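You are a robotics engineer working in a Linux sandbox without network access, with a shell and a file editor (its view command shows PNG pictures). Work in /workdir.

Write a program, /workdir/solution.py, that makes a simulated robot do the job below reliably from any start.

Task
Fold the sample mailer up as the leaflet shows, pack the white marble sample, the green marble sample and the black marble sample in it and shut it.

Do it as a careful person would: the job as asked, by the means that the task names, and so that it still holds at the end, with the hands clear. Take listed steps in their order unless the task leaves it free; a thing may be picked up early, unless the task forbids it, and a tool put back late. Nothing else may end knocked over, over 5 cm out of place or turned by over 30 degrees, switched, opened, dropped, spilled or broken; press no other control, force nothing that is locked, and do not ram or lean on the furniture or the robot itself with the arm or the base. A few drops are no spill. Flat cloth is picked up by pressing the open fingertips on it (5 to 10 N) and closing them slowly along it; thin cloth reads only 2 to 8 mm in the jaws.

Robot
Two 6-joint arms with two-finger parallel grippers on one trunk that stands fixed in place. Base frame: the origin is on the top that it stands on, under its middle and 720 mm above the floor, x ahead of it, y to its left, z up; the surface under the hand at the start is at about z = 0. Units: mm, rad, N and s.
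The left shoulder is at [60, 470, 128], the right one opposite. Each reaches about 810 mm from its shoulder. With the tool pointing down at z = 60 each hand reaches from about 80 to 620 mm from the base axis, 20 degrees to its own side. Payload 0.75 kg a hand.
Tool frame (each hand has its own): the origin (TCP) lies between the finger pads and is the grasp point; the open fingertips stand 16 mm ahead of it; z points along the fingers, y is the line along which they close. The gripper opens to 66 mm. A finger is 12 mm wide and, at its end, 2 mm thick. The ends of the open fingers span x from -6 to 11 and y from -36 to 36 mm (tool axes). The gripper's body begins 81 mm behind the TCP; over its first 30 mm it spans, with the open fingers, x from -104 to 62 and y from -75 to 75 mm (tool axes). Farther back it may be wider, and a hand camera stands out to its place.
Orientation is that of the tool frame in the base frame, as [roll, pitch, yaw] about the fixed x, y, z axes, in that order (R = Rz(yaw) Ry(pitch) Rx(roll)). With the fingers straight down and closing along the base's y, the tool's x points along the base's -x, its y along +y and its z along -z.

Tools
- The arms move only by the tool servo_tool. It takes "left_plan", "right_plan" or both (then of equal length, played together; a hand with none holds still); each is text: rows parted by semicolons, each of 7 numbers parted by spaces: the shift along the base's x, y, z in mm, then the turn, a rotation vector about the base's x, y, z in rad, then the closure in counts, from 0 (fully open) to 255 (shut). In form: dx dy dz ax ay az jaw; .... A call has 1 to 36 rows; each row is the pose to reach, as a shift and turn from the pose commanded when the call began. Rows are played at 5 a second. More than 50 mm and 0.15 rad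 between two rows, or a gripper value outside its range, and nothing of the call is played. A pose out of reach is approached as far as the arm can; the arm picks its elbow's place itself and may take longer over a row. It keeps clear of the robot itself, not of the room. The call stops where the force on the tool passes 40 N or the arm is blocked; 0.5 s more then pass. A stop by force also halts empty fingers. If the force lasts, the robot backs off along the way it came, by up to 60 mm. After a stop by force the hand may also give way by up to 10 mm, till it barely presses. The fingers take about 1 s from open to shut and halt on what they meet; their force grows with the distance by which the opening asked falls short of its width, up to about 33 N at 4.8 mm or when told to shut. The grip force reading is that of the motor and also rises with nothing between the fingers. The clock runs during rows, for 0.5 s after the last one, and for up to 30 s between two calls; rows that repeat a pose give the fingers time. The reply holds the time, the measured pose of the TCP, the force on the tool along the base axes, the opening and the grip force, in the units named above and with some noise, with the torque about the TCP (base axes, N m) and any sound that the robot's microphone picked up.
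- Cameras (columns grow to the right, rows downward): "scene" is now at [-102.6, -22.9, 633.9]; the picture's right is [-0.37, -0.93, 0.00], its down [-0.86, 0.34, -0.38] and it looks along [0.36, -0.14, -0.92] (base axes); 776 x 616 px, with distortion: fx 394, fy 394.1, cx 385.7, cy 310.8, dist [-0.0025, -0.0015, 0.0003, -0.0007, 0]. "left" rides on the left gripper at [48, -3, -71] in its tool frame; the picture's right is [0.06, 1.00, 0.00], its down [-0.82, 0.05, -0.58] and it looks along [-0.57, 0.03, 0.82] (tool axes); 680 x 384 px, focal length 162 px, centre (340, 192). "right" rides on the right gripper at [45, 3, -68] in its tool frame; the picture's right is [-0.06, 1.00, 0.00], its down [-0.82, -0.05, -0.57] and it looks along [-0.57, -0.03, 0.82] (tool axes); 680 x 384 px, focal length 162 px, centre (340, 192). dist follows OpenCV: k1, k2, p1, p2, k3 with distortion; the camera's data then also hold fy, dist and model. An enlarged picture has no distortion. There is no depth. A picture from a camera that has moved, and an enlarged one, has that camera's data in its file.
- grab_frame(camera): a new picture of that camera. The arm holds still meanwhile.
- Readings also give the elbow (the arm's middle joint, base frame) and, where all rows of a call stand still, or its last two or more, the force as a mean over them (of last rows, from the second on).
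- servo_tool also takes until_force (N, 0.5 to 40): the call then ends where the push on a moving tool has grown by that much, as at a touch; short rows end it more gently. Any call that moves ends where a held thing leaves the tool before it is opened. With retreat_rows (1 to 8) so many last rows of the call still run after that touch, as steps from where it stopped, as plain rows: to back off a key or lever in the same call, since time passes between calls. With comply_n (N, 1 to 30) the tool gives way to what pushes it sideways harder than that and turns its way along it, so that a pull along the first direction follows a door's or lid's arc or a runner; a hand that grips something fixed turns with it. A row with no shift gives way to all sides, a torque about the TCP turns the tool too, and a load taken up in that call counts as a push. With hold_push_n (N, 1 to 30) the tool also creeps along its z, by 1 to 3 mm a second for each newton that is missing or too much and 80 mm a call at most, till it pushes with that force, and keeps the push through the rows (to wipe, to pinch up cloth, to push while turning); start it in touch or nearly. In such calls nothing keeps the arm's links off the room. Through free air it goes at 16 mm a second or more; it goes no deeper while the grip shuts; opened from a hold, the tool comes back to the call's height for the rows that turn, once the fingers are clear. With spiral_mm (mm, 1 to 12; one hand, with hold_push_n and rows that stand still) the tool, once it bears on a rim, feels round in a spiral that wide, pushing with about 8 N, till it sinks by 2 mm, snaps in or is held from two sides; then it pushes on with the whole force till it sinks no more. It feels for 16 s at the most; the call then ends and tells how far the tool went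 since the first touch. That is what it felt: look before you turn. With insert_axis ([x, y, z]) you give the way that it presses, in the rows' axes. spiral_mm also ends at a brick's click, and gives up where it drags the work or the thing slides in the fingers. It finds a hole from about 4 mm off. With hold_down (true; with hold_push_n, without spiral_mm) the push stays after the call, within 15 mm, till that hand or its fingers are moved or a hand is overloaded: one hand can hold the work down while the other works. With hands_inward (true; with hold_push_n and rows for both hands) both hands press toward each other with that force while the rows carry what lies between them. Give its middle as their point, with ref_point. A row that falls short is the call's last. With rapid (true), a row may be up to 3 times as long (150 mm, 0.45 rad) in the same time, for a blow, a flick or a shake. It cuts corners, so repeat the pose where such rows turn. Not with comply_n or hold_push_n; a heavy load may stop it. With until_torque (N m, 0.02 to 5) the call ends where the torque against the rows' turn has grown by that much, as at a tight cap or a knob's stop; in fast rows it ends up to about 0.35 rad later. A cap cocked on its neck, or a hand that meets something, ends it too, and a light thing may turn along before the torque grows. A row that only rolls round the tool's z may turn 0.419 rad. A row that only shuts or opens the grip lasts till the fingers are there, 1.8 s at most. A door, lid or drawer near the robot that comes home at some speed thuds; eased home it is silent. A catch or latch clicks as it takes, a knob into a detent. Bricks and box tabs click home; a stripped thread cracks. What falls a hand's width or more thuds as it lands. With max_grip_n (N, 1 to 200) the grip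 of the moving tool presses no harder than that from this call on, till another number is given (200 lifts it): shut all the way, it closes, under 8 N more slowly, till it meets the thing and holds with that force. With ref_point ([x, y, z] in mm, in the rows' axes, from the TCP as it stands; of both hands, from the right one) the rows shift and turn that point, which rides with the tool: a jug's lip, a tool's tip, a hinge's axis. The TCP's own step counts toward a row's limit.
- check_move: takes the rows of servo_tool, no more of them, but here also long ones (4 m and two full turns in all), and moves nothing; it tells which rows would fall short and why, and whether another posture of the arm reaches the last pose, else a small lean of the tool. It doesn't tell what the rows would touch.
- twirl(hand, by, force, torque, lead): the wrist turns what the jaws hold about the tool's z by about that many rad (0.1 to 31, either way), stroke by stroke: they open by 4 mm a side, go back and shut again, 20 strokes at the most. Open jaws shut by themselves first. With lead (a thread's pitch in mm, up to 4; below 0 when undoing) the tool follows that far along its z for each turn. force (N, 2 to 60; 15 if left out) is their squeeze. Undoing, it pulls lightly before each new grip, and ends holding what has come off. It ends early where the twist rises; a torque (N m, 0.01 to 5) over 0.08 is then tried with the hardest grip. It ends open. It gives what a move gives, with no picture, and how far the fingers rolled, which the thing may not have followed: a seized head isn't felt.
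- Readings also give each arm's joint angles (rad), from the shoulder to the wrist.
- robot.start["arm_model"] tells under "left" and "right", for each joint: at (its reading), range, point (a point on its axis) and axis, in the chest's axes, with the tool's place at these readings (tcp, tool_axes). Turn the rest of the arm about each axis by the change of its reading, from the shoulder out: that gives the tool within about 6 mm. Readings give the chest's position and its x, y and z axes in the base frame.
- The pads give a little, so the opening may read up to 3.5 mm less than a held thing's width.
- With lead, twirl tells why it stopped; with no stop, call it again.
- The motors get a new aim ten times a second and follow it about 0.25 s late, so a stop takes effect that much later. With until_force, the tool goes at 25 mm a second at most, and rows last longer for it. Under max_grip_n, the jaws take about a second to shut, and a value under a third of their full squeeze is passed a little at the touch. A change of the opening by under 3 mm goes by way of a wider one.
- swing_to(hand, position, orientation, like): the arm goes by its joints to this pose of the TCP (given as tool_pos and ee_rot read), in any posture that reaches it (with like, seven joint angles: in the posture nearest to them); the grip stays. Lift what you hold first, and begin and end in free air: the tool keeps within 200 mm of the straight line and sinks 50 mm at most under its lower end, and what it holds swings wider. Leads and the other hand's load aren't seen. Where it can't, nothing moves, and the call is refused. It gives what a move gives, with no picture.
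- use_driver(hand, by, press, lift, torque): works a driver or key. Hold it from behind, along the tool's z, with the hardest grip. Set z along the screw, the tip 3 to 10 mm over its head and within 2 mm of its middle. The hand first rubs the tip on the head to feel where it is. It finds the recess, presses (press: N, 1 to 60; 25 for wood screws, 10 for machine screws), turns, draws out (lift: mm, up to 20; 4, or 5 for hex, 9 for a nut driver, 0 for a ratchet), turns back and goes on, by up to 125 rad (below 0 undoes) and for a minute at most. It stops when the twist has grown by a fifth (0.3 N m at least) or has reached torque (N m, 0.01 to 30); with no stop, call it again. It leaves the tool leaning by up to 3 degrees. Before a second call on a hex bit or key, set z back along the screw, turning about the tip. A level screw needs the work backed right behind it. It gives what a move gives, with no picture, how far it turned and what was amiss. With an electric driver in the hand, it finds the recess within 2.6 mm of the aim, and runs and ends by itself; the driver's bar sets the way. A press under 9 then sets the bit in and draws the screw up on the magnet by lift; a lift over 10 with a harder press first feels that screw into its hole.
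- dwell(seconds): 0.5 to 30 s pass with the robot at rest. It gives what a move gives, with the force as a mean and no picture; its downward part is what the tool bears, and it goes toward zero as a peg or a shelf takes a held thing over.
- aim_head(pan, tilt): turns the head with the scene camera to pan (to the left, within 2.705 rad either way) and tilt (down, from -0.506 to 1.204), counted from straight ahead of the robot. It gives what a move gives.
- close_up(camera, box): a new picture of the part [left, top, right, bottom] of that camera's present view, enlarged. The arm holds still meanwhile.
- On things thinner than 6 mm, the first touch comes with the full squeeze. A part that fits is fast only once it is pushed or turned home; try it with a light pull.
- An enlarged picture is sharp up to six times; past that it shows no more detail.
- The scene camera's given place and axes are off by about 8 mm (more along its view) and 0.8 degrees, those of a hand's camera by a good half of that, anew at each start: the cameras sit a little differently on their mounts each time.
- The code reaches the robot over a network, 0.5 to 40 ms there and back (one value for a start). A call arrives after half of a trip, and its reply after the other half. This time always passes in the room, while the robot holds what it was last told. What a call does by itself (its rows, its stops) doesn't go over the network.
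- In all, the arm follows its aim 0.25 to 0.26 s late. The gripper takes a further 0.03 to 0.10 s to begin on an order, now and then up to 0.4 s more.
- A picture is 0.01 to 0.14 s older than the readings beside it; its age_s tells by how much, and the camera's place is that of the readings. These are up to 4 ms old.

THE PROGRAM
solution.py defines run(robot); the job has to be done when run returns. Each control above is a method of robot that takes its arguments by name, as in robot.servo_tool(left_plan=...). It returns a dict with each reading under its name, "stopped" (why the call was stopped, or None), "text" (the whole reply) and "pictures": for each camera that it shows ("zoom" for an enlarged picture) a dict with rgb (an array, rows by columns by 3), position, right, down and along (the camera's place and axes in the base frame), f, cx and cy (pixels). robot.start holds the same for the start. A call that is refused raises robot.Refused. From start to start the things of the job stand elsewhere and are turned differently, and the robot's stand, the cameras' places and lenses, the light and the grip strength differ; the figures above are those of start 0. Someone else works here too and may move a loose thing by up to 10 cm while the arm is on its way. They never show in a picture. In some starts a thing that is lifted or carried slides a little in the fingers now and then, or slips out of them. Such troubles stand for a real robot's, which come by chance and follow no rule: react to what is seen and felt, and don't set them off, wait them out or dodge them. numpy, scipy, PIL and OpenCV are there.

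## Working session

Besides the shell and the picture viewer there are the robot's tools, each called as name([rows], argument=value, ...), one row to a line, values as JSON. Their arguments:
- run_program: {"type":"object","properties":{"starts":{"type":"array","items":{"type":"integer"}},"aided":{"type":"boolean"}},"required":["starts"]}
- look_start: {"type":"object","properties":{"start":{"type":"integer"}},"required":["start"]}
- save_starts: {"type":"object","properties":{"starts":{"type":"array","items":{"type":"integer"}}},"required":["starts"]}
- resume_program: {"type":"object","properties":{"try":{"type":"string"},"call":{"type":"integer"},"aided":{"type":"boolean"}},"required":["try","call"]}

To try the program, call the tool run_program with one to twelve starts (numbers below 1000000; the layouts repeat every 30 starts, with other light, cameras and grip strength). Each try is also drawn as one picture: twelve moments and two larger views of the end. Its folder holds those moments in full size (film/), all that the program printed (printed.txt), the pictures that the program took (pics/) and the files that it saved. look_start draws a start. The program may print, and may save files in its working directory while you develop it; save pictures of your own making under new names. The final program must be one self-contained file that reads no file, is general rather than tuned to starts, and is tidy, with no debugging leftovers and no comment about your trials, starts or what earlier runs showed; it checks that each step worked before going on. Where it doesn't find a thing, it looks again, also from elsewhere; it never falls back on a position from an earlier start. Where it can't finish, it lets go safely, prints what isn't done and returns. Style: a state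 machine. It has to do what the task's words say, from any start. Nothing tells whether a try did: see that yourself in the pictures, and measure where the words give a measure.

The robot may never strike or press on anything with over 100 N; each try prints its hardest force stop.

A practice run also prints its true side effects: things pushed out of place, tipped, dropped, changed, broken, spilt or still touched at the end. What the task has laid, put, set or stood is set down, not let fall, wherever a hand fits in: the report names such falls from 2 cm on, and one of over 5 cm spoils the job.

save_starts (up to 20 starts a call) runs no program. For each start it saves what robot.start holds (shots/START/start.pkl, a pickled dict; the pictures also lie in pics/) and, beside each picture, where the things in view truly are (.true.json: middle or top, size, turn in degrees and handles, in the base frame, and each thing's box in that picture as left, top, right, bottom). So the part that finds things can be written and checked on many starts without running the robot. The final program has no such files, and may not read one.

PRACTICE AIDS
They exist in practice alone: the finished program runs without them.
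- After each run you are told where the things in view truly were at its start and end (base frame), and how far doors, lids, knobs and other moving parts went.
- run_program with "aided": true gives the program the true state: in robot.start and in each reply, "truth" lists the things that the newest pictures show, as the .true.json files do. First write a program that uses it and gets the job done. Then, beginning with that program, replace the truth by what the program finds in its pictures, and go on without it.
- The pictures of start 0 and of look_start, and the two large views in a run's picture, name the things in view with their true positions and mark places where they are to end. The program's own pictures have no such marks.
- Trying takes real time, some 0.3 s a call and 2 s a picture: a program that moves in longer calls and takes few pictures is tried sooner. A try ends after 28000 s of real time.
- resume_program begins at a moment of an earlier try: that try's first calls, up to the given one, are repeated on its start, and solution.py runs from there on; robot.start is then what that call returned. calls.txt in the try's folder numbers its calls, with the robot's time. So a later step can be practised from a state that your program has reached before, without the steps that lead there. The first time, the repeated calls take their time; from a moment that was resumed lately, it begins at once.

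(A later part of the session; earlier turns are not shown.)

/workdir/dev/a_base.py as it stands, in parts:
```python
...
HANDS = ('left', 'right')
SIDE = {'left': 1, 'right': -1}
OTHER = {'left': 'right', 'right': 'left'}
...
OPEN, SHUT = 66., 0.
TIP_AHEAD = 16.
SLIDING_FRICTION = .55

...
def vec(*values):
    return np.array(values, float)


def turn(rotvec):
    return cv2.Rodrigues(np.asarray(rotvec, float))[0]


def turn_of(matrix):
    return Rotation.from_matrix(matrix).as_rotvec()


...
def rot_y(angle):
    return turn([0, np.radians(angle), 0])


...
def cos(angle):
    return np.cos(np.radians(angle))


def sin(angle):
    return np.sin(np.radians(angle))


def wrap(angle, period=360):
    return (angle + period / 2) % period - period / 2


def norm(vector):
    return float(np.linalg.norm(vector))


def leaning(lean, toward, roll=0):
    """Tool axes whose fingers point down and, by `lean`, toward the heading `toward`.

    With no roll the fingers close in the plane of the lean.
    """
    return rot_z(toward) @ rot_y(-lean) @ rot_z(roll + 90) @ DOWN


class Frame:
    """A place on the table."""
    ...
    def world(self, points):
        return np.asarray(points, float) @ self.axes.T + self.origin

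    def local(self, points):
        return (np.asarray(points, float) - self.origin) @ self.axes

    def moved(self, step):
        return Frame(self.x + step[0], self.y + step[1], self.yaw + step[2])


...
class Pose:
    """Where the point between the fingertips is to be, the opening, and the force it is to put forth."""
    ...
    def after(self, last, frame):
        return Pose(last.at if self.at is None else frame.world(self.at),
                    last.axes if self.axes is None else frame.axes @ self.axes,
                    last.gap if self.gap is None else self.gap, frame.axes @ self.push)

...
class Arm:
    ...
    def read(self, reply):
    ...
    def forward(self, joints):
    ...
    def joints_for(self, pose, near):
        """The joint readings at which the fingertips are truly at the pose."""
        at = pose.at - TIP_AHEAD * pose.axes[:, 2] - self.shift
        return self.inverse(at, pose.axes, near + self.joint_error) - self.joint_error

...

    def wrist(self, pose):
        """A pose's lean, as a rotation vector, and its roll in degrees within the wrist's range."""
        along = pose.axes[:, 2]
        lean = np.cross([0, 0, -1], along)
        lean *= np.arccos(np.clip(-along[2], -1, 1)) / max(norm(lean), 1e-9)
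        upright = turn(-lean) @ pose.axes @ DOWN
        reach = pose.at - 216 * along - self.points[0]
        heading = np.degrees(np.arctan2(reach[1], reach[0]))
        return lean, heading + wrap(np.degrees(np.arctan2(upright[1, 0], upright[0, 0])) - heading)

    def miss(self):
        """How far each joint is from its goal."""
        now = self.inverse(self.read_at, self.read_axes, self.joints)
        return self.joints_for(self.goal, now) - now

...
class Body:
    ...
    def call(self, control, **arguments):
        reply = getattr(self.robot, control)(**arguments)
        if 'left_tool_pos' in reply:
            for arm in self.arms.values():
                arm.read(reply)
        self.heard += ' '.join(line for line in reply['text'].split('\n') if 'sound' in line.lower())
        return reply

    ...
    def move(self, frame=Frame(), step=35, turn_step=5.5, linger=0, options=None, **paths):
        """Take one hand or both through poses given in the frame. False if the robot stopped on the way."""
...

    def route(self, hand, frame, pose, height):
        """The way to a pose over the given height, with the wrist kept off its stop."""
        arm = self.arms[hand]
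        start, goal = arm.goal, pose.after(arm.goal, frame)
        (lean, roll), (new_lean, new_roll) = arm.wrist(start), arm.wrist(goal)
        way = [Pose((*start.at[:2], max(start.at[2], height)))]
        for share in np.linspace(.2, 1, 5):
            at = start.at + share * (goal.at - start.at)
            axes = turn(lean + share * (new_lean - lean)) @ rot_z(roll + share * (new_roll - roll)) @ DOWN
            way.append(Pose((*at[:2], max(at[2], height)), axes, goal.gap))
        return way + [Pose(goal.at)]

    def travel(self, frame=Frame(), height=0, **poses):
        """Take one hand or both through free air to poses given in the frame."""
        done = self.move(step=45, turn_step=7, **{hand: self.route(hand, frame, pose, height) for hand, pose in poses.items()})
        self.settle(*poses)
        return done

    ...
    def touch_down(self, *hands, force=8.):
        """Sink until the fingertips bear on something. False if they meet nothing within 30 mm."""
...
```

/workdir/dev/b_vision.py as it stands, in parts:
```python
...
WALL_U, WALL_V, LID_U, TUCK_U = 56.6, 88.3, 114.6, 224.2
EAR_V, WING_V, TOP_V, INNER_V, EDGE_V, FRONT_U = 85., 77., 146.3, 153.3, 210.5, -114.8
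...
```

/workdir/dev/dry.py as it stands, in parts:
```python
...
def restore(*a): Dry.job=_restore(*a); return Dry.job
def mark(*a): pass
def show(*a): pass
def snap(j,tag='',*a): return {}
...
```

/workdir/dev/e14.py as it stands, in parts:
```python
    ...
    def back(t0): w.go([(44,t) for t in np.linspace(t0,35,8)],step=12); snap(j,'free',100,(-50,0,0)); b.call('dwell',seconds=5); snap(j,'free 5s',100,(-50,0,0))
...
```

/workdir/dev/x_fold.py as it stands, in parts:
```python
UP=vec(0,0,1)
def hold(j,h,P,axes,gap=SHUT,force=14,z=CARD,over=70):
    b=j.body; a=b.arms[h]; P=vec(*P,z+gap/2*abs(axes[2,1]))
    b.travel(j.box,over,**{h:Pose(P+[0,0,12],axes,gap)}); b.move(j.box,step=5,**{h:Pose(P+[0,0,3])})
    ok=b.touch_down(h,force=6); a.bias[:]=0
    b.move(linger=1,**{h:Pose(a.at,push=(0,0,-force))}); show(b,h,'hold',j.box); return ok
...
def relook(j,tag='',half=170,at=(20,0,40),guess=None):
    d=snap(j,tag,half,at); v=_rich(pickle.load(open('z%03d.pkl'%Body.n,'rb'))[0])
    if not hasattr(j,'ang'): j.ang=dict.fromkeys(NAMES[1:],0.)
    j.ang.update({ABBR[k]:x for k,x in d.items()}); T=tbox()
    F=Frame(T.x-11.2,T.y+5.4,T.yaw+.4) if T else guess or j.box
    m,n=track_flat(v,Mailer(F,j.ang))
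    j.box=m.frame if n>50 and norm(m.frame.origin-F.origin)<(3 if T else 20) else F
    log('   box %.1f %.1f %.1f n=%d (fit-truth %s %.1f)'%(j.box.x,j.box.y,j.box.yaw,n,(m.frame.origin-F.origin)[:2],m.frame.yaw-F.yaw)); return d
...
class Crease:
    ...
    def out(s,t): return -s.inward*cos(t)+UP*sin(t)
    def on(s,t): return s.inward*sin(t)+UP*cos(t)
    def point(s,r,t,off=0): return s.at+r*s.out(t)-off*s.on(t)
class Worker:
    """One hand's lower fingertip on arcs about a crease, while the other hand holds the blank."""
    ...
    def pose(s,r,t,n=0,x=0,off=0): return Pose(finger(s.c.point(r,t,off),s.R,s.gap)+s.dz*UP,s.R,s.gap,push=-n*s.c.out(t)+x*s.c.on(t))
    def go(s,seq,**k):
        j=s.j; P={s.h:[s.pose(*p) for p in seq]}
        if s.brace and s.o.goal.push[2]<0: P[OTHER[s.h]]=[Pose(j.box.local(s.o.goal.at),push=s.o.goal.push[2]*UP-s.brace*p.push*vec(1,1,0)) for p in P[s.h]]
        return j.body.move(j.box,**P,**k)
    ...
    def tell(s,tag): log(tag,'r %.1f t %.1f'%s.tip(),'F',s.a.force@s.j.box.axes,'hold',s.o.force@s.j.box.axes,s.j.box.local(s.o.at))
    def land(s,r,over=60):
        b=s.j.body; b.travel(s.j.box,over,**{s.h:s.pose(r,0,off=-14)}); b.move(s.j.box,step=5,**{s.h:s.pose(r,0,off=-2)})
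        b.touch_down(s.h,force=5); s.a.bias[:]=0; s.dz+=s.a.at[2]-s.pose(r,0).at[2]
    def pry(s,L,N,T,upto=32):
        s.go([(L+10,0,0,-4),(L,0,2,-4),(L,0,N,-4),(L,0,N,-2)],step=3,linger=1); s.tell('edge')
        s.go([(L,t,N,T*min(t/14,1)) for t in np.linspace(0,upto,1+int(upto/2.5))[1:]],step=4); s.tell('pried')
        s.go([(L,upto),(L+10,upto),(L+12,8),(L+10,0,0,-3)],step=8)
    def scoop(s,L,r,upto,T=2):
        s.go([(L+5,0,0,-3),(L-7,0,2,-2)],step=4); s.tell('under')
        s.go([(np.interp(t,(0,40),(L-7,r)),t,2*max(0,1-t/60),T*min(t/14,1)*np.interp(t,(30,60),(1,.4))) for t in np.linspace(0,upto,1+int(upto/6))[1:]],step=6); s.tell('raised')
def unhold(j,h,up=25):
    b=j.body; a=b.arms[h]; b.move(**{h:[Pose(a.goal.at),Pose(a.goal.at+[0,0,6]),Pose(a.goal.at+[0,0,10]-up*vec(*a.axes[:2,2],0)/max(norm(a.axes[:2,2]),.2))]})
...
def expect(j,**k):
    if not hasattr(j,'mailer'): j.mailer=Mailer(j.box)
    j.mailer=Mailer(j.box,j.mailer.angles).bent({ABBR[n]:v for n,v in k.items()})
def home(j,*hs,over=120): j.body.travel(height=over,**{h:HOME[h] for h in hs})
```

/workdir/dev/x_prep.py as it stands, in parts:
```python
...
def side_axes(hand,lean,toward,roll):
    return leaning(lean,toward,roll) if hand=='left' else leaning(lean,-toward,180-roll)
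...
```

```bash
cd /workdir; cat >> dev/x_fold.py <<'EOF'
def carry(j,goal,v=182):
    b=j.body
    for it in range(3):
        B=j.box; d=vec(goal.x-B.x,goal.y-B.y,wrap(goal.yaw-B.yaw))
        if norm(d[:2])<8 and abs(d[2])<3: break
        b.travel(B,90,**{h:Pose((-15,SIDE[h]*v,14),side_axes(h,15,-90,180),SHUT) for h in HANDS}); b.touch_down(*HANDS)
        n=1+int((norm(d[:2])+abs(d[2])*3)/35)
        for i in range(1,n+1):
            F=B.moved(d*i/n); P={}
            for h in HANDS:
                a=b.arms[h]; way=vec(*(F.world((-15,SIDE[h]*v,0))-a.goal.at)[:2],0); push=9*(SLIDING_FRICTION*way/max(norm(way),3)-UP)
                P[h]=[Pose(vec(*a.goal.at[:2],a.at[2])+k*way,B.moved(d*(i-1+k)/n).axes@side_axes(h,15,-90,180),push=push) for k in (.2,1)]
            b.move(step=12,**P)
        b.move(**{h:[Pose(b.arms[h].goal.at),Pose(b.arms[h].goal.at+[0,0,20])] for h in HANDS})
        for h in HANDS: b.arms[h].bias[:]=0
        j.box=goal; expect(j); relook(j,'carried',200,(20,0,40),goal)
def ear(j,h,end,top=152):
    b=j.body; s=SIDE[h]
    def P(f,r=42,x=0):
        d,n=vec(-end*sin(f),s*cos(f),0),vec(end*cos(f),s*sin(f),0)
        return Pose(vec(end*WALL_U,s*EAR_V,15)+r*d+6*n,side_axes(h,np.interp(f,(0,90),(44,36)),np.interp(f,(0,150),(-100,-45) if end>0 else (-80,-120)),180),SHUT,push=-x*n)
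    first=P(-30); out=Pose(first.at+[0,50*s,0],first.axes,SHUT)
    b.travel(j.box,70,**{h:out}); b.move(j.box,step=12,**{h:first})
    b.move(j.box,step=10,**{h:[P(f,42,1) for f in np.linspace(-30,top,14)[1:]]}); expect(j,**{h[0]+('be' if end>0 else 'fe'):top}); show(b,h,'ear',j.box)
    b.call('dwell',seconds=5); snap(j,'ear held',130,(0,0,30))
    b.move(j.box,step=12,**{h:[P(f) for f in (135,120,105,90,75,60)]+[Pose(P(60).at+[0,40*s,40])]}); expect(j,**{h[0]+('be' if end>0 else 'fe'):88})
def flap(j,h,N=7):
    b=j.body; s=SIDE[h]; o=OTHER[h]; U=-10
    hold(j,o,(U,-s*30),side_axes(o,12,-90,180),force=12,over=85)
    c=Crease((U,s*WALL_V),-90*s); w=Worker(j,h,c,side_axes(h,56,-90,180)); L=EDGE_V-WALL_V
    w.land(L+10); w.go([(L+10,0,0,-4),(L,0,2,-4),(L,0,N,-4),(L,0,N,-2)],step=3,linger=1); w.tell('edge')
    w.go([(L-t/14,t,N,2*min(t/14,1)) for t in np.linspace(0,30,13)[1:]],step=5); w.tell('pried'); snap(j,'',130,(0,s*120,30))
    w.go([(L-2,30),(L+10,30),(L+12,8),(L+10,0,0,-3)],step=10); snap(j,'',130,(0,s*120,30))
    w.go([(L+5,0,0,-3),(L-7,0,2,-2)],step=4); w.tell('under')
    w.go([(np.interp(t,(0,40),(L-7,L-16)),t,0,1) for t in np.linspace(0,85,12)[1:]],step=10); w.tell('raised'); expect(j,**{h[0]+'ow':80}); d=snap(j,'',130,(0,s*90,30)); assert d.get(h[0]+'ow',90)>50
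    w.go([(L-16,t) for t in (70,55,40)]+[(L+20,30)],step=14); expect(j,**{h[0]+'ow':38}); snap(j,'',130,(0,s*90,30)); mark(j,h+'up')
def roll(j,h):
    b=j.body; s=SIDE[h]; U=-10
    def B(v,z,L,gap,x=(0,0)):
        return Pose((U,s*(v+gap/2*cos(L)),z-gap/2*sin(L)),side_axes(h,L,-90,180),gap,push=(0,s*x[0],x[1]))
    arc=lambda t,r:(WALL_V+r*cos(t)+3*sin(t),1.5+r*sin(t)-3*cos(t))
    b.move(j.box,step=14,**{h:[B(*arc(25,145),50,0),B(*arc(20,112),50,0)]+[B(*arc(t,r),50,g) for t,r,g in ((35,110,0),(50,108,20),(65,106,45),(80,106,66),(90,106,66))]}); expect(j,**{h[0]+'ow':90}); snap(j,'upright',110,(0,s*70,50))
    def R(psi):
        v0=np.interp(psi,(0,90),(WALL_V,WALL_V-7)); r=np.interp(psi,(0,90,180),(47,41,44)); off=np.interp(psi,(0,90,180),(3,1.5,1.5))
        v,z=v0-r*sin(psi)+off*cos(psi),59.5+r*cos(psi)+off*sin(psi); L=np.interp(psi,(45,90,150,180),(50,30,8,4))
        return B(v,z,L,min(66,(np.interp(psi,(120,170),(94,90))-v)/cos(L)),(-2*cos(psi)*(psi<90),-2*sin(psi)*(psi<130)))
    for a0,a1 in ((0,45),(45,90),(90,135),(135,165)):
        b.move(j.box,step=8,**{h:[R(p) for p in np.linspace(a0,a1,5)[1:]]}); expect(j,**{h[0]+'wt':min(a1,90),h[0]+'iw':max(a1-90,0)}); show(b,h,a1,j.box); show(b,OTHER[h],'',j.box); snap(j,'roll',110,(0,s*70,50))
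    b.move(j.box,step=4,**{h:R(180)}); b.move(linger=2,**{h:Pose(gap=0)}); show(b,h,'pinch',j.box); snap(j,'pinched',110,(0,s*70,50))
    b.move(linger=2,**{h:Pose(gap=35)}); b.move(**{h:Pose(b.arms[h].goal.at+[0,0,70])}); snap(j,'free',110,(0,s*70,50))
EOF
cat > dev/e17.py <<'EOF'
def back_wall(j):
    b=j.body; h='left'
    hold(j,'right',(160,-10),leaning(30,60,180),force=12,over=90)
    tuck=Crease((TUCK_U,0),180); back=Crease((WALL_U,0),180)
    w=Worker(j,h,tuck,leaning(56,180)); w.land(61); w.pry(51.1,11,3); w.scoop(51.1,28,30); d=snap(j,'',100,(230,0,0)); assert d.get('tf',40)>15
    w.gap=0; w.go([(28,28)],step=8,linger=2); w.tell('grip'); t=34
    unhold(j,'right'); hold(j,'right',(-12,-138),leaning(38,90,180),force=12,over=90)
    def P(x):
        f=max(t,min(x,112)); return Pose(back.point(TUCK_U-WALL_U,x)+28*tuck.out(max(f,x)),leaning(90-f,180),0,push=1.5*back.out(x)+back.on(x))
    def to(x0,x): b.move(j.box,step=12,left=[P(y) for y in np.linspace(x0,x,9)[1:]]); expect(j,bw=x,tf=max(t-x,0))
    to(0,120); b.call('dwell',seconds=2); to(120,60)
    b.move(left=Pose(gap=40),linger=2); b.move(left=Pose(b.arms[h].goal.at-45*b.arms[h].goal.axes[:,2])); snap(j,'free',150,(100,0,60)); expect(j,bw=55,tf=0)
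    R=leaning(66,180)
    b.move(j.box,left=[Pose((235,0,170),leaning(50,180),0),Pose((225,0,45),R),Pose((110,0,45))])
    Q=lambda x,F=0:Pose(back.point(46,x,2),leaning(np.interp(x,(70,125),(66,30)),180),0,push=F*back.on(x))
    b.move(j.box,step=10,left=[Q(x) for x in (55,70,85,100,115,130)]+[Q(140,3),Q(148,8)],linger=1); expect(j,bw=146); b.call('dwell',seconds=5); snap(j,'held',150,(40,0,60))
    b.move(j.box,step=10,left=[Q(x) for x in (140,125,110,95,80,65)]+[Pose((150,0,50))]); expect(j,bw=84); snap(j,'free',150,(40,0,60))
    unhold(j,'right'); b.move(j.box,left=[Pose((190,0,70)),Pose((170,200,100),leaning(30,180))]); home(j,'left','right'); relook(j,'back',200,(20,0,60)); mark(j,'back')
def run(robot):
    j=restore(robot,'033','front'); b=j.body; expect(j,fw=86)
    back_wall(j)
    carry(j,Frame(230,0,0)); mark(j,'B')
    for h in HANDS:
        o=OTHER[h]; hold(j,o,(0,-SIDE[h]*150),side_axes(o,25,-90,180),force=10)
        ear(j,h,-1); ear(j,h,1); unhold(j,o); relook(j,'ears',200,(20,0,40))
    mark(j,'ears')
    for h in HANDS:
        flap(j,h); roll(j,h); b.move(**{OTHER[h]:[Pose(b.arms[OTHER[h]].goal.at),Pose(b.arms[OTHER[h]].goal.at+[0,0,80])]}); home(j,*HANDS); relook(j,'side',200); mark(j,h+'side')
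EOF
dev/mk.sh a_base.py b_vision.py c_model.py dbg.py x_prep.py x_fold.py e17.py; python3 dev/dry.py
```

```text
   l [249.   0.  17.] q456 [ 0.8  1.6 -0.7] table 9
   l [154.  -0. 171.] q456 [ 0.5  1.6 -0.2] fing:tuck -1
   l [110.  -0.  45.] q456 [ 1.1  1.5 -0.7] body:tuck 3
   l [19.  0. 28.] q456 [ 0.6  1.1 -0.2] table 9 body:tuck -1 fing:lid -1 body:lid -1 fing:back -1 body:right wing -1
   l [150.  -0.  50.] q456 [ 1.   1.6 -0.7] fing:back 2 fing:lid 10
   r [ -15. -182.   14.] q456 [ 0.4  1.  -3.2] j6 lim -0.18
   r [ -39. -185.   14.] q456 [ 0.4  0.9 -3.1] j6 lim -0.18
   r [ -62. -185.   14.] q456 [ 0.4  0.8 -3. ] j6 lim -0.05
   l [ 61. 153.  14.] q456 [ 0.   0.5 -1.7] body:left wing -1 fing:left back ear 6 fing:left wing 10
   r [ -83. -181.   14.] q456 [ 0.4  0.8 -2.8] j6 lim 0.09
   l [ 84. 137.  14.] q456 [ 0.2  0.5 -2.1] body:left wing -1 fing:left back ear 4 fing:left wing 5
   l [106. 117.  14.] q456 [ 0.2  0.6 -2.4] body:lid 7 body:left wing -1 fing:left wing 5
   l [106. 117.  34.] q456 [ 0.2  0.7 -2.3] body:lid 6 body:left wing -1
   l [-83. 168.  15.] q456 [ 2.6  0.3 -4.3] j6 lim -1.27 j5 0.15
   l [-83. 118.  15.] q456 [ 2.7  0.2 -4.4] j6 lim -1.35 j5 0.22
   l [-32.  51.  15.] q456 [ 0.9  0.7 -3.3] j6 lim -1.31 j5 0.22 fing:left front ear -1 body:left wing -1 body:lid 7 body:left back ear 9
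   l [-23. 151.  55.] q456 [ 1.   0.5 -3.3] j6 lim -0.39 body:lid 8 body:left wing -1 fing:left front ear 7
   l [ 83. 168.  15.] q456 [ 1.2  0.8 -3.7] j6 lim -0.66
   l [ 83. 118.  15.] q456 [ 1.2  0.7 -3.6] j6 lim -0.64 body:left wing 6
   l [32. 51. 15.] q456 [-0.9  0.3 -0.4] j6 lim -0.60 j5 0.07 body:left wing 4 fing:left back ear -1 fing:left front ear -1
   l [ 23. 151.  55.] q456 [ 1.   0.3 -3. ] j6 lim -0.25 j5 0.08 fing:left front ear 0 fing:left back ear 8
   l [  0. 150.  15.] q456 [ 0.6  0.5 -2.7] j6 lim 0.19
   r [ -83. -168.   15.] q456 [ 2.5  0.3 -4.3] j6 lim -1.23 j5 0.22
   r [ -83. -118.   15.] q456 [ 2.7  0.3 -4.4] j6 lim -1.33
   r [-32. -51.  15.] q456 [ 1.   0.8 -3.4] j6 lim -1.29 fing:right front ear -1 body:right wing -1 body:lid 7 body:right back ear 9
   r [ -23. -151.   55.] q456 [ 1.1  0.6 -3.3] j6 lim -0.44 body:lid 7 body:right wing -1 fing:right front ear 7
   r [  83. -168.   15.] q456 [ 1.2  0.8 -3.8] j6 lim -0.70
   r [  83. -118.   15.] q456 [ 1.2  0.8 -3.7] j6 lim -0.68 body:right wing 8
   r [ 32. -51.  15.] q456 [-0.8  0.3 -0.4] j6 lim -0.64 j5 0.11 body:right wing 5 fing:right back ear -1 fing:right front ear -1
   r [  23. -151.   55.] q456 [ 1.1  0.4 -3.1] j6 lim -0.30 j5 0.12 fing:right front ear 0 fing:right back ear 8
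   l [-10. 202.  43.] q456 [ 1.7  0.8 -4.1] j6 lim -1.08
   l [-10. 202.  31.] q456 [ 1.8  0.8 -4.2] j6 lim -1.16
   l [-10. 192.  31.] q456 [ 1.8  0.8 -4.2] j6 lim -1.16
   l [-10. 174.  91.] q456 [ 1.6  0.7 -3.8] j6 lim -1.14
   l [-10. 202.  31.] q456 [ 1.8  0.8 -4.2] j6 lim -1.16
   l [-10. 185.  31.] q456 [ 1.8  0.8 -4.2] j6 lim -1.16
   l [-10.  79. 137.] q456 [ 1.4  0.5 -3.4] j6 lim -1.10
   l [-10. 193. 102.] q456 [ 1.4  0.8 -3.7] j6 lim -0.66 fing:left inner 3
   l [-10. 113.  82.] q456 [ 1.5  0.5 -3.5] j6 lim -0.91 fing:left inner -1
   l [-10.  75.  69.] q456 [ 1.6  0.4 -3.6] j6 lim -0.53 fing:left inner -1 fing:left outer 4 fing:left top 4 fing:left front ear 6
   l [-10.  67.  45.] q456 [ 0.5  0.5 -2.5] j6 lim -0.24 hand 19 fing:left outer 4 fing:left inner -1 fing:left front ear 6
   l [-10.  71.  25.] q456 [ 0.1  0.8 -2.1] hand 4 fing:left outer 3 fing:left inner -1 fing:left front ear 5
   l [-10.  79.  17.] q456 [ 0.   0.9 -2. ] hand 0 fing:left outer 1 fing:left inner -1 fing:left front ear 2 fing:left top 7 fing:left back ear 10
   l [-10.  85.  15.] q456 [ 0.   0.9 -2. ] hand 0 fing:left front ear 2 fing:left back ear 10 fing:left outer 1 fing:left top -1 fing:left inner -1
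   l [-10.  85.  15.] q456 [ 0.   0.9 -2. ] hand 0 fing:left front ear -1 fing:left back ear 9 fing:left outer -1 fing:left top -0 fing:left inner -1
   l [-10.  85.  15.] q456 [ 0.   0.9 -2. ] hand 0 fing:left inner 1
   l [-10.  85.  85.] q456 [ 0.   1.1 -2. ] hand 6 fing:left inner 10
   r [-10. -30.  86.] q456 [ 0.2  1.1 -2.1] hand 1
   l [ -1. 368. 189.] q456 [0.  1.5 0.2] hand 1
   r [  44. -381.  216.] q456 [ 0.1  1.6 -0. ] hand 1
   l [-10.  30.  15.] q456 [ 0.1  0.8 -2. ] fing:left inner 10
   l [-10.  30.   6.] q456 [ 0.1  0.8 -2. ] fing:left top 6 fing:left inner 4
   l [-10.  30.   6.] q456 [ 0.1  0.8 -2. ] fing:left top 6 fing:left inner 4
   r [  -4. -224.   70.] q456 [ 1.4  0.8 -3.5] j6 lim -0.41
   r [ -10. -202.   43.] q456 [ 1.7  0.9 -4.1] j6 lim -1.09
   r [ -10. -202.   31.] q456 [ 1.8  0.9 -4.2] j6 lim -1.18
   r [ -10. -192.   31.] q456 [ 1.8  0.8 -4.2] j6 lim -1.18
   l [-10.  30.   6.] q456 [ 0.1  0.8 -2. ] fing:left top 6 fing:left inner 4
   r [ -10. -174.   91.] q456 [ 1.6  0.8 -3.8] j6 lim -1.16
   l [-10.  30.   6.] q456 [ 0.1  0.8 -2. ] fing:left top 6 fing:left inner 4
   r [ -10. -202.   31.] q456 [ 1.8  0.9 -4.2] j6 lim -1.18
   l [-10.  30.   6.] q456 [ 0.1  0.8 -2. ] fing:left top 6 fing:left inner 4
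   r [ -10. -185.   31.] q456 [ 1.8  0.8 -4.2] j6 lim -1.18
   l [-10.  30.   6.] q456 [ 0.1  0.8 -2. ] fing:left top 6 fing:left inner 4
   r [-10. -79. 137.] q456 [ 1.5  0.6 -3.4] j6 lim -1.12
   l [-10.  30.   6.] q456 [ 0.1  0.8 -2. ] fing:left top 6 fing:left inner 4
   r [ -10. -193.  102.] q456 [ 1.5  0.9 -3.7] j6 lim -0.67 fing:right inner 3
   l [-10.  30.   6.] q456 [ 0.1  0.8 -2. ] fing:left top 6 fing:left inner 4
   r [ -10. -113.   82.] q456 [ 1.5  0.6 -3.6] j6 lim -0.92 fing:right inner -1
   r [-10. -75.  69.] q456 [ 1.6  0.5 -3.6] j6 lim -0.56 fing:right inner -1 fing:right top 4 fing:right outer 4 fing:right front ear 6
   r [-10. -67.  45.] q456 [ 0.6  0.5 -2.6] j6 lim -0.29 hand 19 fing:right inner -1 fing:right front ear 6 fing:right outer 4
   r [-10. -71.  25.] q456 [ 0.2  0.8 -2.2] hand 4 fing:right inner -1 fing:right front ear 5 fing:right outer 3 fing:right back ear 10
   r [-10. -79.  17.] q456 [ 0.1  0.9 -2.1] hand 0 fing:right front ear 2 fing:right back ear 9 fing:right outer 1 fing:right top 5 fing:right inner -1
   r [-10. -85.  15.] q456 [ 0.1  0.9 -2.1] hand 0 fing:right front ear 2 fing:right back ear 9 fing:right outer 0 fing:right top -1 fing:right inner -1
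   r [-10. -85.  15.] q456 [ 0.1  0.9 -2.1] hand 0 fing:right front ear -1 fing:right back ear 8 fing:right outer -1 fing:right top -1 fing:right inner -1
   r [-10. -85.  15.] q456 [ 0.1  0.9 -2.1] hand 0 fing:right inner 1
   r [-10. -85.  85.] q456 [ 0.1  1.2 -2.1] hand 6 fing:right inner 10
   l [-10.  30.  86.] q456 [ 0.1  1.  -2. ] hand 1 fing:left top 6 fing:left inner 4
   l [ -1. 363. 189.] q456 [0.  1.5 0.2] hand 1
   r [  44. -386.  216.] q456 [ 0.1  1.6 -0. ] hand 1
```

```bash
cd /workdir; python3 - <<'EOF'
import re
s=open('dev/a_base.py').read()
a=s.index('    def wrist(self, pose):'); b=s.index('    def miss(self):')
s=s[:a]+'''    def posture(self, pose):
        """The joint readings for a pose, with the wrist bent down and no joint wound past half a turn."""
        reach = pose.at - WRIST_BEHIND * pose.axes[:, 2] - self.points[0]
        joints = vec(np.arctan2(reach[1], reach[0]), 0, 1.5, 0, 1.5, 0)
        now = self.forward(joints)[1]
        for share in (.34, .67, 1):
            axes = turn(share * turn_of(pose.axes @ now.T)) @ now
            joints = self.joints_for(Pose(pose.at + WRIST_BEHIND * (axes - pose.axes)[:, 2], axes), joints)
        if wrap(joints[4], 2 * np.pi) < 0:
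            joints[3:] = joints[3] + np.pi, -joints[4], joints[5] + np.pi
        return wrap(joints, 2 * np.pi)

'''+s[b:]
a=s.index('    def route(self'); b=s.index('    def travel(self')
s=s[:a]+'''    def route(self, hand, frame, pose, height):
        """The way to a pose over the given height, with the wrist's joints turning evenly."""
        arm = self.arms[hand]
        goal = pose.after(arm.goal, frame)
        ends = [Pose((*end.at[:2], max(end.at[2], height)), end.axes) for end in (arm.goal, goal)]
        first, last = arm.joints_for(ends[0], arm.joints), arm.posture(ends[1])
        way = [Pose(ends[0].at)]
        for share in np.linspace(0, 1, 7)[1:]:
            axes = arm.forward(first + share * (last - first) + arm.joint_error)[1]
            way.append(Pose(ends[0].at + share * (ends[1].at - ends[0].at), axes, goal.gap))
        return way + [Pose(goal.at, goal.axes)]

'''+s[b:]
s=s.replace("TIP_AHEAD = 16.\n","TIP_AHEAD, WRIST_BEHIND = 16., 216.\n")
open('dev/a_base.py','w').write(s)
EOF
cat > dev/kp3.py <<'EOF'
import os; os.chdir('/tmp/dry')
for f in 'a_base.py b_vision.py c_model.py dbg.py x_prep.py x_fold.py'.split(): exec(open('/workdir/dev/'+f).read())
j=restore(None,'033','front'); A=j.body.arms
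def path(h,F,poses):
    a=A[h]; P=[p.after(p,F) for p in poses]; q=a.posture(P[0]); Q=[]
    for p in P: q=a.joints_for(p,q); Q.append(q)
    Q=np.array(Q); m=np.minimum(Q-a.range[:,0],a.range[:,1]-Q).min(0)
    return 'j5 %.2f lim%d %.2f j6 %.1f..%.1f'%(np.abs(Q[:,4]).min(),m.argmin()+1,m.min(),Q[0,5],Q[-1,5])
def ear(h,end,H):
    s=SIDE[h]; out=[]
    for f in np.linspace(-30,152,25):
        d,n=vec(-end*sin(f),s*cos(f),0),vec(end*cos(f),s*sin(f),0)
        out.append(Pose(vec(end*WALL_U,s*EAR_V,15)+42*d+6*n,side_axes(h,np.interp(f,(0,90),(44,40)),np.interp(f,(0,150),H),180),SHUT))
    return out
if __name__=='__main__':
  for x,y,yaw in [(230,0,0),(260,0,0),(230,0,-10),(250,0,-10),(230,-30,-15),(230,0,-20),(230,0,-30),(200,-15,-40),(200,-15,-20)]:
    F=Frame(x,y,yaw); print((x,y,yaw),'front',path('left',F,ear('left',-1,(-80,-105))),'| back',path('left',F,ear('left',1,(-100,-70))))
  print(A['left'].range)
EOF
python3 dev/kp3.py
```

```text
(230, 0, 0) front j5 0.22 lim6 0.15 j6 1.9..2.9 | back j5 0.08 lim6 -0.37 j6 2.7..3.4
(260, 0, 0) front j5 0.24 lim6 0.14 j6 2.1..2.9 | back j5 0.14 lim6 -0.38 j6 2.7..3.4
(230, 0, -10) front j5 0.37 lim6 0.23 j6 2.3..2.8 | back j5 0.25 lim6 -0.16 j6 2.7..3.2
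(250, 0, -10) front j5 0.40 lim6 0.22 j6 2.4..2.8 | back j5 0.29 lim6 -0.17 j6 2.7..3.2
(230, -30, -15) front j5 0.42 lim6 0.18 j6 2.5..2.9 | back j5 0.33 lim6 -0.26 j6 2.8..3.3
(230, 0, -20) front j5 0.55 lim6 0.29 j6 2.5..2.8 | back j5 0.42 lim6 -0.06 j6 2.7..3.1
(230, 0, -30) front j5 0.73 lim6 0.34 j6 2.5..2.7 | back j5 0.58 lim6 0.00 j6 2.7..3.1
(200, -15, -40) front j5 0.83 lim6 0.36 j6 2.5..2.7 | back j5 0.69 lim6 0.03 j6 2.8..3.0
(200, -15, -20) front j5 0.48 lim6 0.25 j6 2.5..2.8 | back j5 0.36 lim6 -0.12 j6 2.7..3.2
[[-3.1  3.1]
 [-1.8  1.2]
 [ 0.   3.1]
 [-3.1  3.1]
 [-1.8  2.2]
 [-3.1  3.1]]
```

```bash
cd /workdir; python3 - <<'EOF'
s=open('dev/x_fold.py').read()
s=s[:s.index('def carry(')]
s+='''def sideways(h,L,T=0): return side_axes(h,L,-90,0)@rot_y(-T)
def carry(j,goal,v=182):
    b=j.body
    for it in range(3):
        B=j.box; d=vec(goal.x-B.x,goal.y-B.y,wrap(goal.yaw-B.yaw))
        if norm(d[:2])<8 and abs(d[2])<3: break
        b.travel(B,90,**{h:Pose((-15,SIDE[h]*v,14),sideways(h,10),SHUT) for h in HANDS}); b.touch_down(*HANDS)
        n=1+int((norm(d[:2])+abs(d[2])*3)/35)
        for i in range(1,n+1):
            F=B.moved(d*i/n); P={}; j.box=F; expect(j)
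            for h in HANDS:
                a=b.arms[h]; way=vec(*(F.world((-15,SIDE[h]*v,0))-a.goal.at)[:2],0); push=9*(SLIDING_FRICTION*way/max(norm(way),3)-UP)
                P[h]=[Pose(vec(*a.goal.at[:2],a.at[2])+k*way,B.moved(d*(i-1+k)/n).axes@sideways(h,10),push=push) for k in (.2,1)]
            b.move(step=12,**P)
        b.move(**{h:[Pose(b.arms[h].goal.at),Pose(b.arms[h].goal.at+[0,0,20])] for h in HANDS})
        for h in HANDS: b.arms[h].bias[:]=0
        j.box=goal; expect(j); relook(j,'carried',200,(20,0,40),goal)
def ear(j,h,end,top):
    b=j.body; s=SIDE[h]; key=h[0]+('be' if end>0 else 'fe')
    R=side_axes(h,50,-95,0) if end>0 else side_axes(h,48,-98,165)
    def P(f,x=0):
        d,n=vec(-end*sin(f),s*cos(f),0),vec(end*cos(f),s*sin(f),0); r=np.interp(f,(90,140),(43,32 if end>0 else 40))
        return Pose(vec(end*WALL_U,s*EAR_V,18)+r*d+(3.5+4*abs(cos(f)))*n,R,SHUT,push=-x*n)
    f0=-22 if end>0 else -32; first=P(f0); out=Pose(first.at+[0,35*s,0],first.axes,SHUT)
    b.travel(j.box,70,**{h:out}); b.move(j.box,step=12,**{h:first}); expect(j,**{key:top})
    b.move(j.box,step=10,**{h:[P(f,1) for f in np.linspace(f0,top,14)[1:]]}); show(b,h,'ear',j.box)
    b.call('dwell',seconds=5); snap(j,'ear held',130,(0,0,30))
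    b.move(j.box,step=12,**{h:[P(f) for f in np.linspace(top,60,6)[1:]]+[Pose(P(60).at+[0,45*s,30])]}); expect(j,**{key:85})
def flap(j,h,N=7):
    b=j.body; s=SIDE[h]; o=OTHER[h]; U=-10
    hold(j,o,(U-3,-s*25),side_axes(o,12,-90,180),force=12,over=85)
    c=Crease((U,s*WALL_V),-90*s); w=Worker(j,h,c,sideways(h,56)); L=EDGE_V-WALL_V
    w.land(L+10); w.go([(L+10,0,0,-4),(L,0,2,-4),(L,0,N,-4),(L,0,N,-2)],step=3,linger=1); w.tell('edge')
    w.go([(L-t/14,t,N,2*min(t/14,1)) for t in np.linspace(0,30,13)[1:]],step=5); w.tell('pried'); snap(j,'',130,(0,s*120,30))
    w.go([(L-2,30),(L+10,30),(L+12,8),(L+10,0,0,-3)],step=10); snap(j,'',130,(0,s*120,30))
    w.go([(L+5,0,0,-3),(L-7,0,2,-2)],step=4); w.tell('under')
    w.go([(np.interp(t,(0,40),(L-7,L-16)),t,0,1) for t in np.linspace(0,85,12)[1:]],step=10); w.tell('raised'); expect(j,**{h[0]+'ow':80}); d=snap(j,'',130,(0,s*90,30)); assert d.get(h[0]+'ow',90)>50
    w.go([(L-16,t) for t in (70,55,40)]+[(L+20,30)],step=14); expect(j,**{h[0]+'ow':38}); snap(j,'',130,(0,s*90,30)); mark(j,h+'up')
def roll(j,h):
    b=j.body; s=SIDE[h]; U=-5; o=OTHER[h]
    def B(v,z,L,gap,x=(0,0),T=0):
        return Pose((U,s*(v+gap/2*cos(L)),z-gap/2*sin(L)),sideways(h,L,T),gap,push=(0,s*x[0],x[1]))
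    arc=lambda t,r:(WALL_V+r*cos(t)+3*sin(t),1.5+r*sin(t)-3*cos(t))
    b.move(j.box,step=14,**{h:[B(*arc(25,145),50,0),B(*arc(20,112),50,0)]+[B(*arc(t,r),50,g) for t,r,g in ((35,110,0),(50,108,20),(65,106,45),(80,106,66),(90,106,66))]}); expect(j,**{h[0]+'ow':90}); snap(j,'upright',110,(0,s*70,50))
    def R(psi):
        v0=np.interp(psi,(0,90),(WALL_V,WALL_V-7)); r=np.interp(psi,(0,90,180),(47,41,44)); off=np.interp(psi,(0,90,180),(3,1.5,1.5))
        v,z=v0-r*sin(psi)+off*cos(psi),59.5+r*cos(psi)+off*sin(psi); L=np.interp(psi,(45,90,150,180),(50,30,8,2))
        return B(v,z,L,min(66,(np.interp(psi,(120,170),(94,90))-v)/cos(L)),(-2*cos(psi)*(psi<90),-2*sin(psi)*(psi<130)),np.interp(psi,(10,60),(0,25)))
    for a0,a1 in ((0,25),(25,50),(50,85),(85,135),(135,165)):
        b.move(j.box,step=8,**{h:[R(p) for p in np.linspace(a0,a1,5)[1:]]}); expect(j,**{h[0]+'wt':min(a1,90),h[0]+'iw':max(a1-90,0)}); show(b,h,a1,j.box); snap(j,'roll',110,(0,s*70,50))
        if a1==85: P=j.box.local(b.arms[o].goal.at); b.move(j.box,**{o:[Pose(P),Pose(P+[0,-s*15,70]),Pose(P+[0,-s*150,80])]})
    b.move(j.box,step=4,**{h:R(180)}); b.move(linger=2,**{h:Pose(gap=0)}); show(b,h,'pinch',j.box); snap(j,'pinched',110,(0,s*70,50))
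    b.move(linger=2,**{h:Pose(gap=35)}); b.move(**{h:Pose(b.arms[h].goal.at+[0,0,70])}); snap(j,'free',110,(0,s*70,50))
'''
open('dev/x_fold.py','w').write(s)
s=open('dev/e17.py').read()
s=s[:s.index('    carry(j,Frame')]+'''    carry(j,Frame(225,0,0)); mark(j,'B')
    for h in HANDS:
        o=OTHER[h]; hold(j,o,(0,-SIDE[h]*165),sideways(o,12),force=10)
        ear(j,h,-1,150); ear(j,h,1,140); unhold(j,o); relook(j,'ears',200,(20,0,40))
    mark(j,'ears')
    for h in HANDS:
        flap(j,h); roll(j,h); home(j,*HANDS); relook(j,'side',200); mark(j,h+'side')
'''
open('dev/e17.py','w').write(s)
EOF
dev/mk.sh a_base.py b_vision.py c_model.py dbg.py x_prep.py x_fold.py e17.py; python3 dev/dry.py | sed 's/fing:[a-z]* [a-z ]*[0-9-]*//g' | grep -E 'j[0-9]|body|hand|pole|arm|MISS|table'
```

```text
   l [249.   0.  17.] q456 [ 0.8  1.6 -0.7] table 9
   l [110.  -0.  45.] q456 [ 1.1  1.5 -0.7] body:tuck 3
   l [19.  0. 28.] q456 [ 0.6  1.1 -0.2] table 9 body:tuck -1  body:lid -1  body:right wing -1
   l [31. 65. 18.] q456 [ 1.6  0.6 -0.7] body:left wing -0 
   l [ 22. 156.  48.] q456 [ 1.4  0.7 -0.7] body:left wing 2 
   r [ 31. -65.  18.] q456 [ 1.7  0.6 -0.7] body:right wing -0 
   r [  22. -156.   48.] q456 [ 1.5  0.8 -0.7] body:right wing 3 
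   r [ -9. -38.  85.] q456 [ 0.3  1.  -1.9] body:tuck -1  body:right wing 1 body:lid 0
   l [-5. 73. 66.] q456 [ 3.6  0.1 -2.3] j4 lim -0.53 j5 0.15     
   l [-5. 67. 48.] q456 [ 5.2  0.3 -3.9] j4 lim -2.17 j6 lim -0.86 j5 0.17 hand 12    
   r [ -13. -175.   86.] q456 [ 0.2  1.  -2.3] hand 12
   l [-5. 71. 25.] q456 [ 5.6  0.6 -4.4] j4 lim -2.59 j6 lim -1.36    
   l [-5. 79. 17.] q456 [ 5.7  0.8 -4.5] j4 lim -2.65 j6 lim -1.47     
   l [-5. 85. 15.] q456 [ 5.7  0.8 -4.6] j4 lim -2.66 j6 lim -1.50     
   l [-5. 85. 15.] q456 [ 5.7  0.8 -4.6] j4 lim -2.66 j6 lim -1.50     
   l [-5. 85. 15.] q456 [ 5.7  0.8 -4.6] j4 lim -2.66 j6 lim -1.50 
   l [-5. 85. 85.] q456 [ 5.8  1.  -4.7] j4 lim -2.74 j6 lim -1.63 
   l [ -0. 242. 160.] q456 [ 2.   2.8 -3.2] j4 lim -2.76 j5 lim -0.70 j6 lim -1.68 table -86
   l [  5. 390. 198.] q456 [0.2 1.5 0.1] j5 lim -0.48 j6 lim -0.14 table -76
   r [ -5. -73.  66.] q456 [ 3.5  0.2 -2.2] j4 lim -0.49 j5 0.19     
   r [ -5. -67.  48.] q456 [ 5.3  0.3 -3.9] j4 lim -2.22 j6 lim -0.88 j5 0.20 hand 12    
   l [-13. 175.  86.] q456 [ 0.1  0.9 -2.2] hand 12 
   r [ -5. -71.  25.] q456 [ 5.7  0.7 -4.4] j4 lim -2.64 j6 lim -1.39    
   r [ -5. -79.  17.] q456 [ 5.8  0.8 -4.5] j4 lim -2.70 j6 lim -1.49     
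   r [ -5. -85.  15.] q456 [ 5.8  0.9 -4.6] j4 lim -2.72 j6 lim -1.52     
   r [ -5. -85.  15.] q456 [ 5.8  0.9 -4.6] j4 lim -2.72 j6 lim -1.52     
   r [ -5. -85.  15.] q456 [ 5.8  0.9 -4.6] j4 lim -2.72 j6 lim -1.52 
   r [ -5. -85.  85.] q456 [ 5.9  1.1 -4.7] j4 lim -2.80 j6 lim -1.65 
   r [  26. -259.  177.] q456 [ 1.9  2.7 -3.3] j4 lim -2.82 j5 lim -0.73 j6 lim -1.71 table -75
   r [  53. -411.  227.] q456 [ 0.2  1.6 -0.1] j5 lim -0.41 j6 lim -0.17 table -51
```

```bash
cd /workdir; python3 - <<'EOF'
s=open('dev/x_fold.py').read()
s=s.replace("R=side_axes(h,50,-95,0) if end>0 else side_axes(h,48,-98,165)","R=lambda f:side_axes(h,50,np.interp(f,(0,60),(-98,-86)),0) if end>0 else side_axes(h,48,-98,165)").replace("*n,R,SHUT,push=-x*n)","*n,R(f),SHUT,push=-x*n)")
s=s.replace("    hold(j,o,(U-3,-s*25)","    b.travel(j.box,85,**{o:Pose((U-3,-s*190,85),side_axes(o,12,-90,180),SHUT)}); hold(j,o,(U-3,-s*25)")
a=s.index('def roll(')
s=s[:a]+'''def roll(j,h):
    b=j.body; s=SIDE[h]; U=-10; o=OTHER[h]
    def B(v,z,L,gap,x=(0,0)):
        return Pose((U,s*(v+gap/2*cos(L)),z-gap/2*sin(L)),side_axes(h,L,-90,180),gap,push=(0,s*x[0],x[1]))
    arc=lambda t,r:(WALL_V+r*cos(t)+3*sin(t),1.5+r*sin(t)-3*cos(t))
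    b.travel(j.box,70,**{h:B(235,70,24,0)})
    b.move(j.box,step=14,**{h:[B(*arc(15,140),24,0),B(*arc(18,120),24,0)]+[B(*arc(t,r),24,g) for t,r,g in ((35,115,0),(50,110,20),(65,106,45),(80,106,66),(90,106,66))]}); expect(j,**{h[0]+'ow':90}); snap(j,'upright',110,(0,s*70,50))
    def R(psi):
        v0=np.interp(psi,(0,90),(WALL_V,WALL_V-7)); r=np.interp(psi,(0,90,180),(47,41,44)); off=np.interp(psi,(0,90,180),(3,1.5,1.5))
        v,z=v0-r*sin(psi)+off*cos(psi),59.5+r*cos(psi)+off*sin(psi); L=np.interp(psi,(90,150,180),(24,8,2))
        return B(v,z,L,min(66,(np.interp(psi,(120,170),(94,90))-v)/cos(L)),(-2*cos(psi)*(psi<90),-2*sin(psi)*(psi<130)))
    for a0,a1 in ((0,25),(25,50),(50,85),(85,135),(135,165)):
        b.move(j.box,step=8,**{h:[R(p) for p in np.linspace(a0,a1,5)[1:]]}); expect(j,**{h[0]+'wt':min(a1,90),h[0]+'iw':max(a1-90,0)}); show(b,h,a1,j.box); snap(j,'roll',110,(0,s*70,50))
        if a1==85: P=j.box.local(b.arms[o].goal.at); b.move(j.box,**{o:[Pose(P),Pose(P+[0,-s*25,30]),Pose(P+[0,-s*55,70]),Pose(P+[0,-s*190,80])]})
    b.move(j.box,step=4,**{h:R(180)}); b.move(linger=2,**{h:Pose(gap=0)}); show(b,h,'pinch',j.box); snap(j,'pinched',110,(0,s*70,50))
    b.move(linger=2,**{h:Pose(gap=35)}); P=j.box.local(b.arms[h].goal.at); b.move(j.box,**{h:[Pose(P+[0,0,70]),Pose(P+[0,s*120,70])]}); snap(j,'free',110,(0,s*70,50))
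'''
open('dev/x_fold.py','w').write(s)
EOF
cat > dev/D <<'EOF'
#!/bin/bash
python3 /workdir/dev/dry.py | sed 's/fing:[a-z]* [a-z ]*[0-9-]*//g' | grep -E 'j[0-9]|body|hand|pole|arm|MISS|table|Error'
EOF
chmod +x dev/D; dev/mk.sh a_base.py b_vision.py c_model.py dbg.py x_prep.py x_fold.py e17.py; dev/D
```

```text
   l [249.   0.  17.] q456 [ 0.8  1.6 -0.7] table 9
   l [110.  -0.  45.] q456 [ 1.1  1.5 -0.7] body:tuck 3
   l [19.  0. 28.] q456 [ 0.6  1.1 -0.2] table 9 body:tuck -1  body:lid -1  body:right wing -1
   l [31. 65. 18.] q456 [ 1.9  0.4 -0.8] body:left wing 4 
   l [ 22. 156.  48.] q456 [ 1.6  0.6 -0.7] body:left wing 8 
   r [ 31. -65.  18.] q456 [ 1.9  0.5 -0.8] body:right wing 4 
   r [  22. -156.   48.] q456 [ 1.7  0.6 -0.7] body:right wing 8 
   l [-10.  73.  80.] q456 [ 0.3  0.7 -2.2] hand 21  
   l [-10.  67.  53.] q456 [ 0.3  0.6 -2.3] hand 9    
   r [ -13. -215.   86.] q456 [ 0.2  1.  -2.4] hand 9
   r [-10. -73.  80.] q456 [ 0.4  0.7 -2.3] hand 21  
   r [-10. -67.  53.] q456 [ 0.4  0.7 -2.3] hand 9    
   l [-13. 215.  86.] q456 [ 0.1  0.9 -2.3] hand 9  
```

```bash
cd /workdir; sed -i 's/side_axes(o,12,-90,180)/side_axes(o,16,-90,180)/g; s/((0,25),(25,50),(50,85),(85,135),(135,165))/((0,25),(25,65),(65,100),(100,135),(135,165))/; s/if a1==85/if a1==65/' dev/x_fold.py; dev/mk.sh a_base.py b_vision.py c_model.py dbg.py x_prep.py x_fold.py e17.py; dev/D | tail -4
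```

```text
   l [-10.  70.  68.] q456 [ 0.3  0.7 -2.2] hand 21    
   r [ -13. -215.   86.] q456 [ 0.3  0.9 -2.4] hand 21
   r [-10. -70.  68.] q456 [ 0.4  0.7 -2.3] hand 21    
   l [-13. 215.  86.] q456 [ 0.2  0.8 -2.4] hand 21   
```

resume_program(try="033_start29", call=289, aided=true)

```text
start 29: the program crashed; ended at 737 s after 146 calls; force stops 1, the hardest at 40 N; side effects: mailer is still touched; picture: runs/036_start29/film.png
truly, at the start (base frame, mm): sample mailer middle [56.0, -273.0, 2.0], turned -98.0 degrees; marble sample middle [264.0, -22.0, 8.0], turned -92.0 degrees; sample mailer inside top [60.0, -274.0, 3.0], turned -98.0 degrees; marble sample middle [400.0, -10.0, 8.0], turned -176.0 degrees; marble sample middle [221.0, 112.0, 8.0], turned -149.0 degrees; tumbler barrel middle [415.0, 425.0, 50.0], turned -90.0 degrees; thumb nut middle [395.0, 315.0, 8.0], turned 90.0 degrees; barrel lid middle [295.0, 315.0, 13.0], turned -90.0 degrees; tumbler frame middle [365.0, 663.0, 48.0], turned -90.0 degrees; leaflet middle [628.0, 640.0, 133.0], turned -90.0 degrees; sample mailer tuck flap middle [303.0, -308.0, 2.0], turned to -0.0 degrees (shut 90.0, open 0.0); leaflet middle [510.0, -277.0, 133.0], turned -85.0 degrees; sample mailer right lid wing middle [211.0, -394.0, 2.0], turned to 0.0 degrees (shut 90.0, open 0.0); sample mailer lid middle [223.0, -297.0, 2.0], turned to -0.0 degrees (shut 90.0, open 0.0); sample mailer right back ear middle [124.0, -394.0, 2.0], turned to 0.0 degrees (shut 90.0, open 0.0); sample mailer back wall middle [140.0, -285.0, 2.0], turned to -0.0 degrees (shut 90.0, open 0.0)
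truly, at the end (base frame, mm): sample mailer middle [257.0, -14.0, 2.0], turned -89.0 degrees; marble sample middle [93.0, 268.0, 8.0], turned -91.0 degrees; sample mailer inside top [261.0, -14.0, 3.0], turned -89.0 degrees; marble sample middle [152.0, 277.0, 8.0], turned 90.0 degrees; marble sample middle [33.0, 275.0, 8.0], turned 90.0 degrees; sample mailer front wall middle [193.0, -15.0, 29.0], turned to 75.8 degrees (shut 90.0, open 0.0); sample mailer back wall middle [321.0, -13.0, 30.0], turned to 75.6 degrees (shut 90.0, open 0.0); sample mailer right back ear middle [299.0, -106.0, 34.0], turned to 72.2 degrees (shut 90.0, open 0.0); sample mailer right outer wall middle [259.0, -132.0, 2.0], turned to 0.1 degrees (shut 90.0, open 0.0); sample mailer left lid wing middle [340.0, 86.0, 112.0], turned to 0.2 degrees (shut 90.0, open 0.0); sample mailer right front ear middle [187.0, -123.0, 26.0], turned to -20.9 degrees (shut 90.0, open 0.0); sample mailer left front ear middle [216.0, 75.0, 34.0], turned to 78.8 degrees (shut 90.0, open 0.0); sample mailer right wall top middle [259.0, -164.0, 2.0], turned to -0.1 degrees (shut 90.0, open 0.0); sample mailer lid middle [341.0, -13.0, 111.0], turned to -0.1 degrees (shut 90.0, open 0.0); sample mailer left back ear middle [321.0, 97.0, 28.0], turned to -5.6 degrees (shut 90.0, open 0.0); sample mailer left outer wall middle [255.0, 103.0, 2.0], turned to 0.4 degrees (shut 90.0, open 0.0)
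truly, parts that move: sample mailer tuck flap turns from 90 (shut) to 0 (open) degrees: -0 at the start, -10.8 to 30.5 on the way, 1.8 at the end; sample mailer right lid wing turns from 90 (shut) to 0 (open) degrees: 0 at the start, 0 to 0.3 on the way, 0.3 at the end; sample mailer lid turns from 90 (shut) to 0 (open) degrees: -0 at the start, -0.1 to 10.2 on the way, -0.1 at the end; sample mailer right back ear turns from 90 (shut) to 0 (open) degrees: 0 at the start, -18.4 to 125.3 on the way, 72.2 at the end; sample mailer back wall turns from 90 (shut) to 0 (open) degrees: -0 at the start, -0 to 144.6 on the way, 75.6 at the end; sample mailer left lid wing turns from 90 (shut) to 0 (open) degrees: 0.2 at the start, 0.2 to 0.2 on the way, 0.2 at the end; sample mailer left back ear turns from 90 (shut) to 0 (open) degrees: 0.2 at the start, -18.4 to 0.2 on the way, -5.6 at the end; sample mailer left inner wall turns from 90 (shut) to 0 (open) degrees: 0 at the start, 0 to 0.9 on the way, 0.4 at the end
Traceback (most recent call last):
  File "solution.py", line 948, in run
    flap(j,h); roll(j,h); home(j,*HANDS); relook(j,'side',200); mark(j,h+'side')
    ~~~~^^^^^
  File "solution.py", line 903, in flap
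    w.go([(np.interp(t,(0,40),(L-7,L-16)),t,0,1) for t in np.linspace(0,85,12)[1:]],step=10); w.tell('raised'); expect(j,**{h[0]+'ow':80}); d=snap(j,'',130,(0,s*90,30)); assert d.get(h[0]+'ow',90)>50
                                                                                                                                                                                 ^^^^^^^^^^^^^^^^^^^^^^
AssertionError
```

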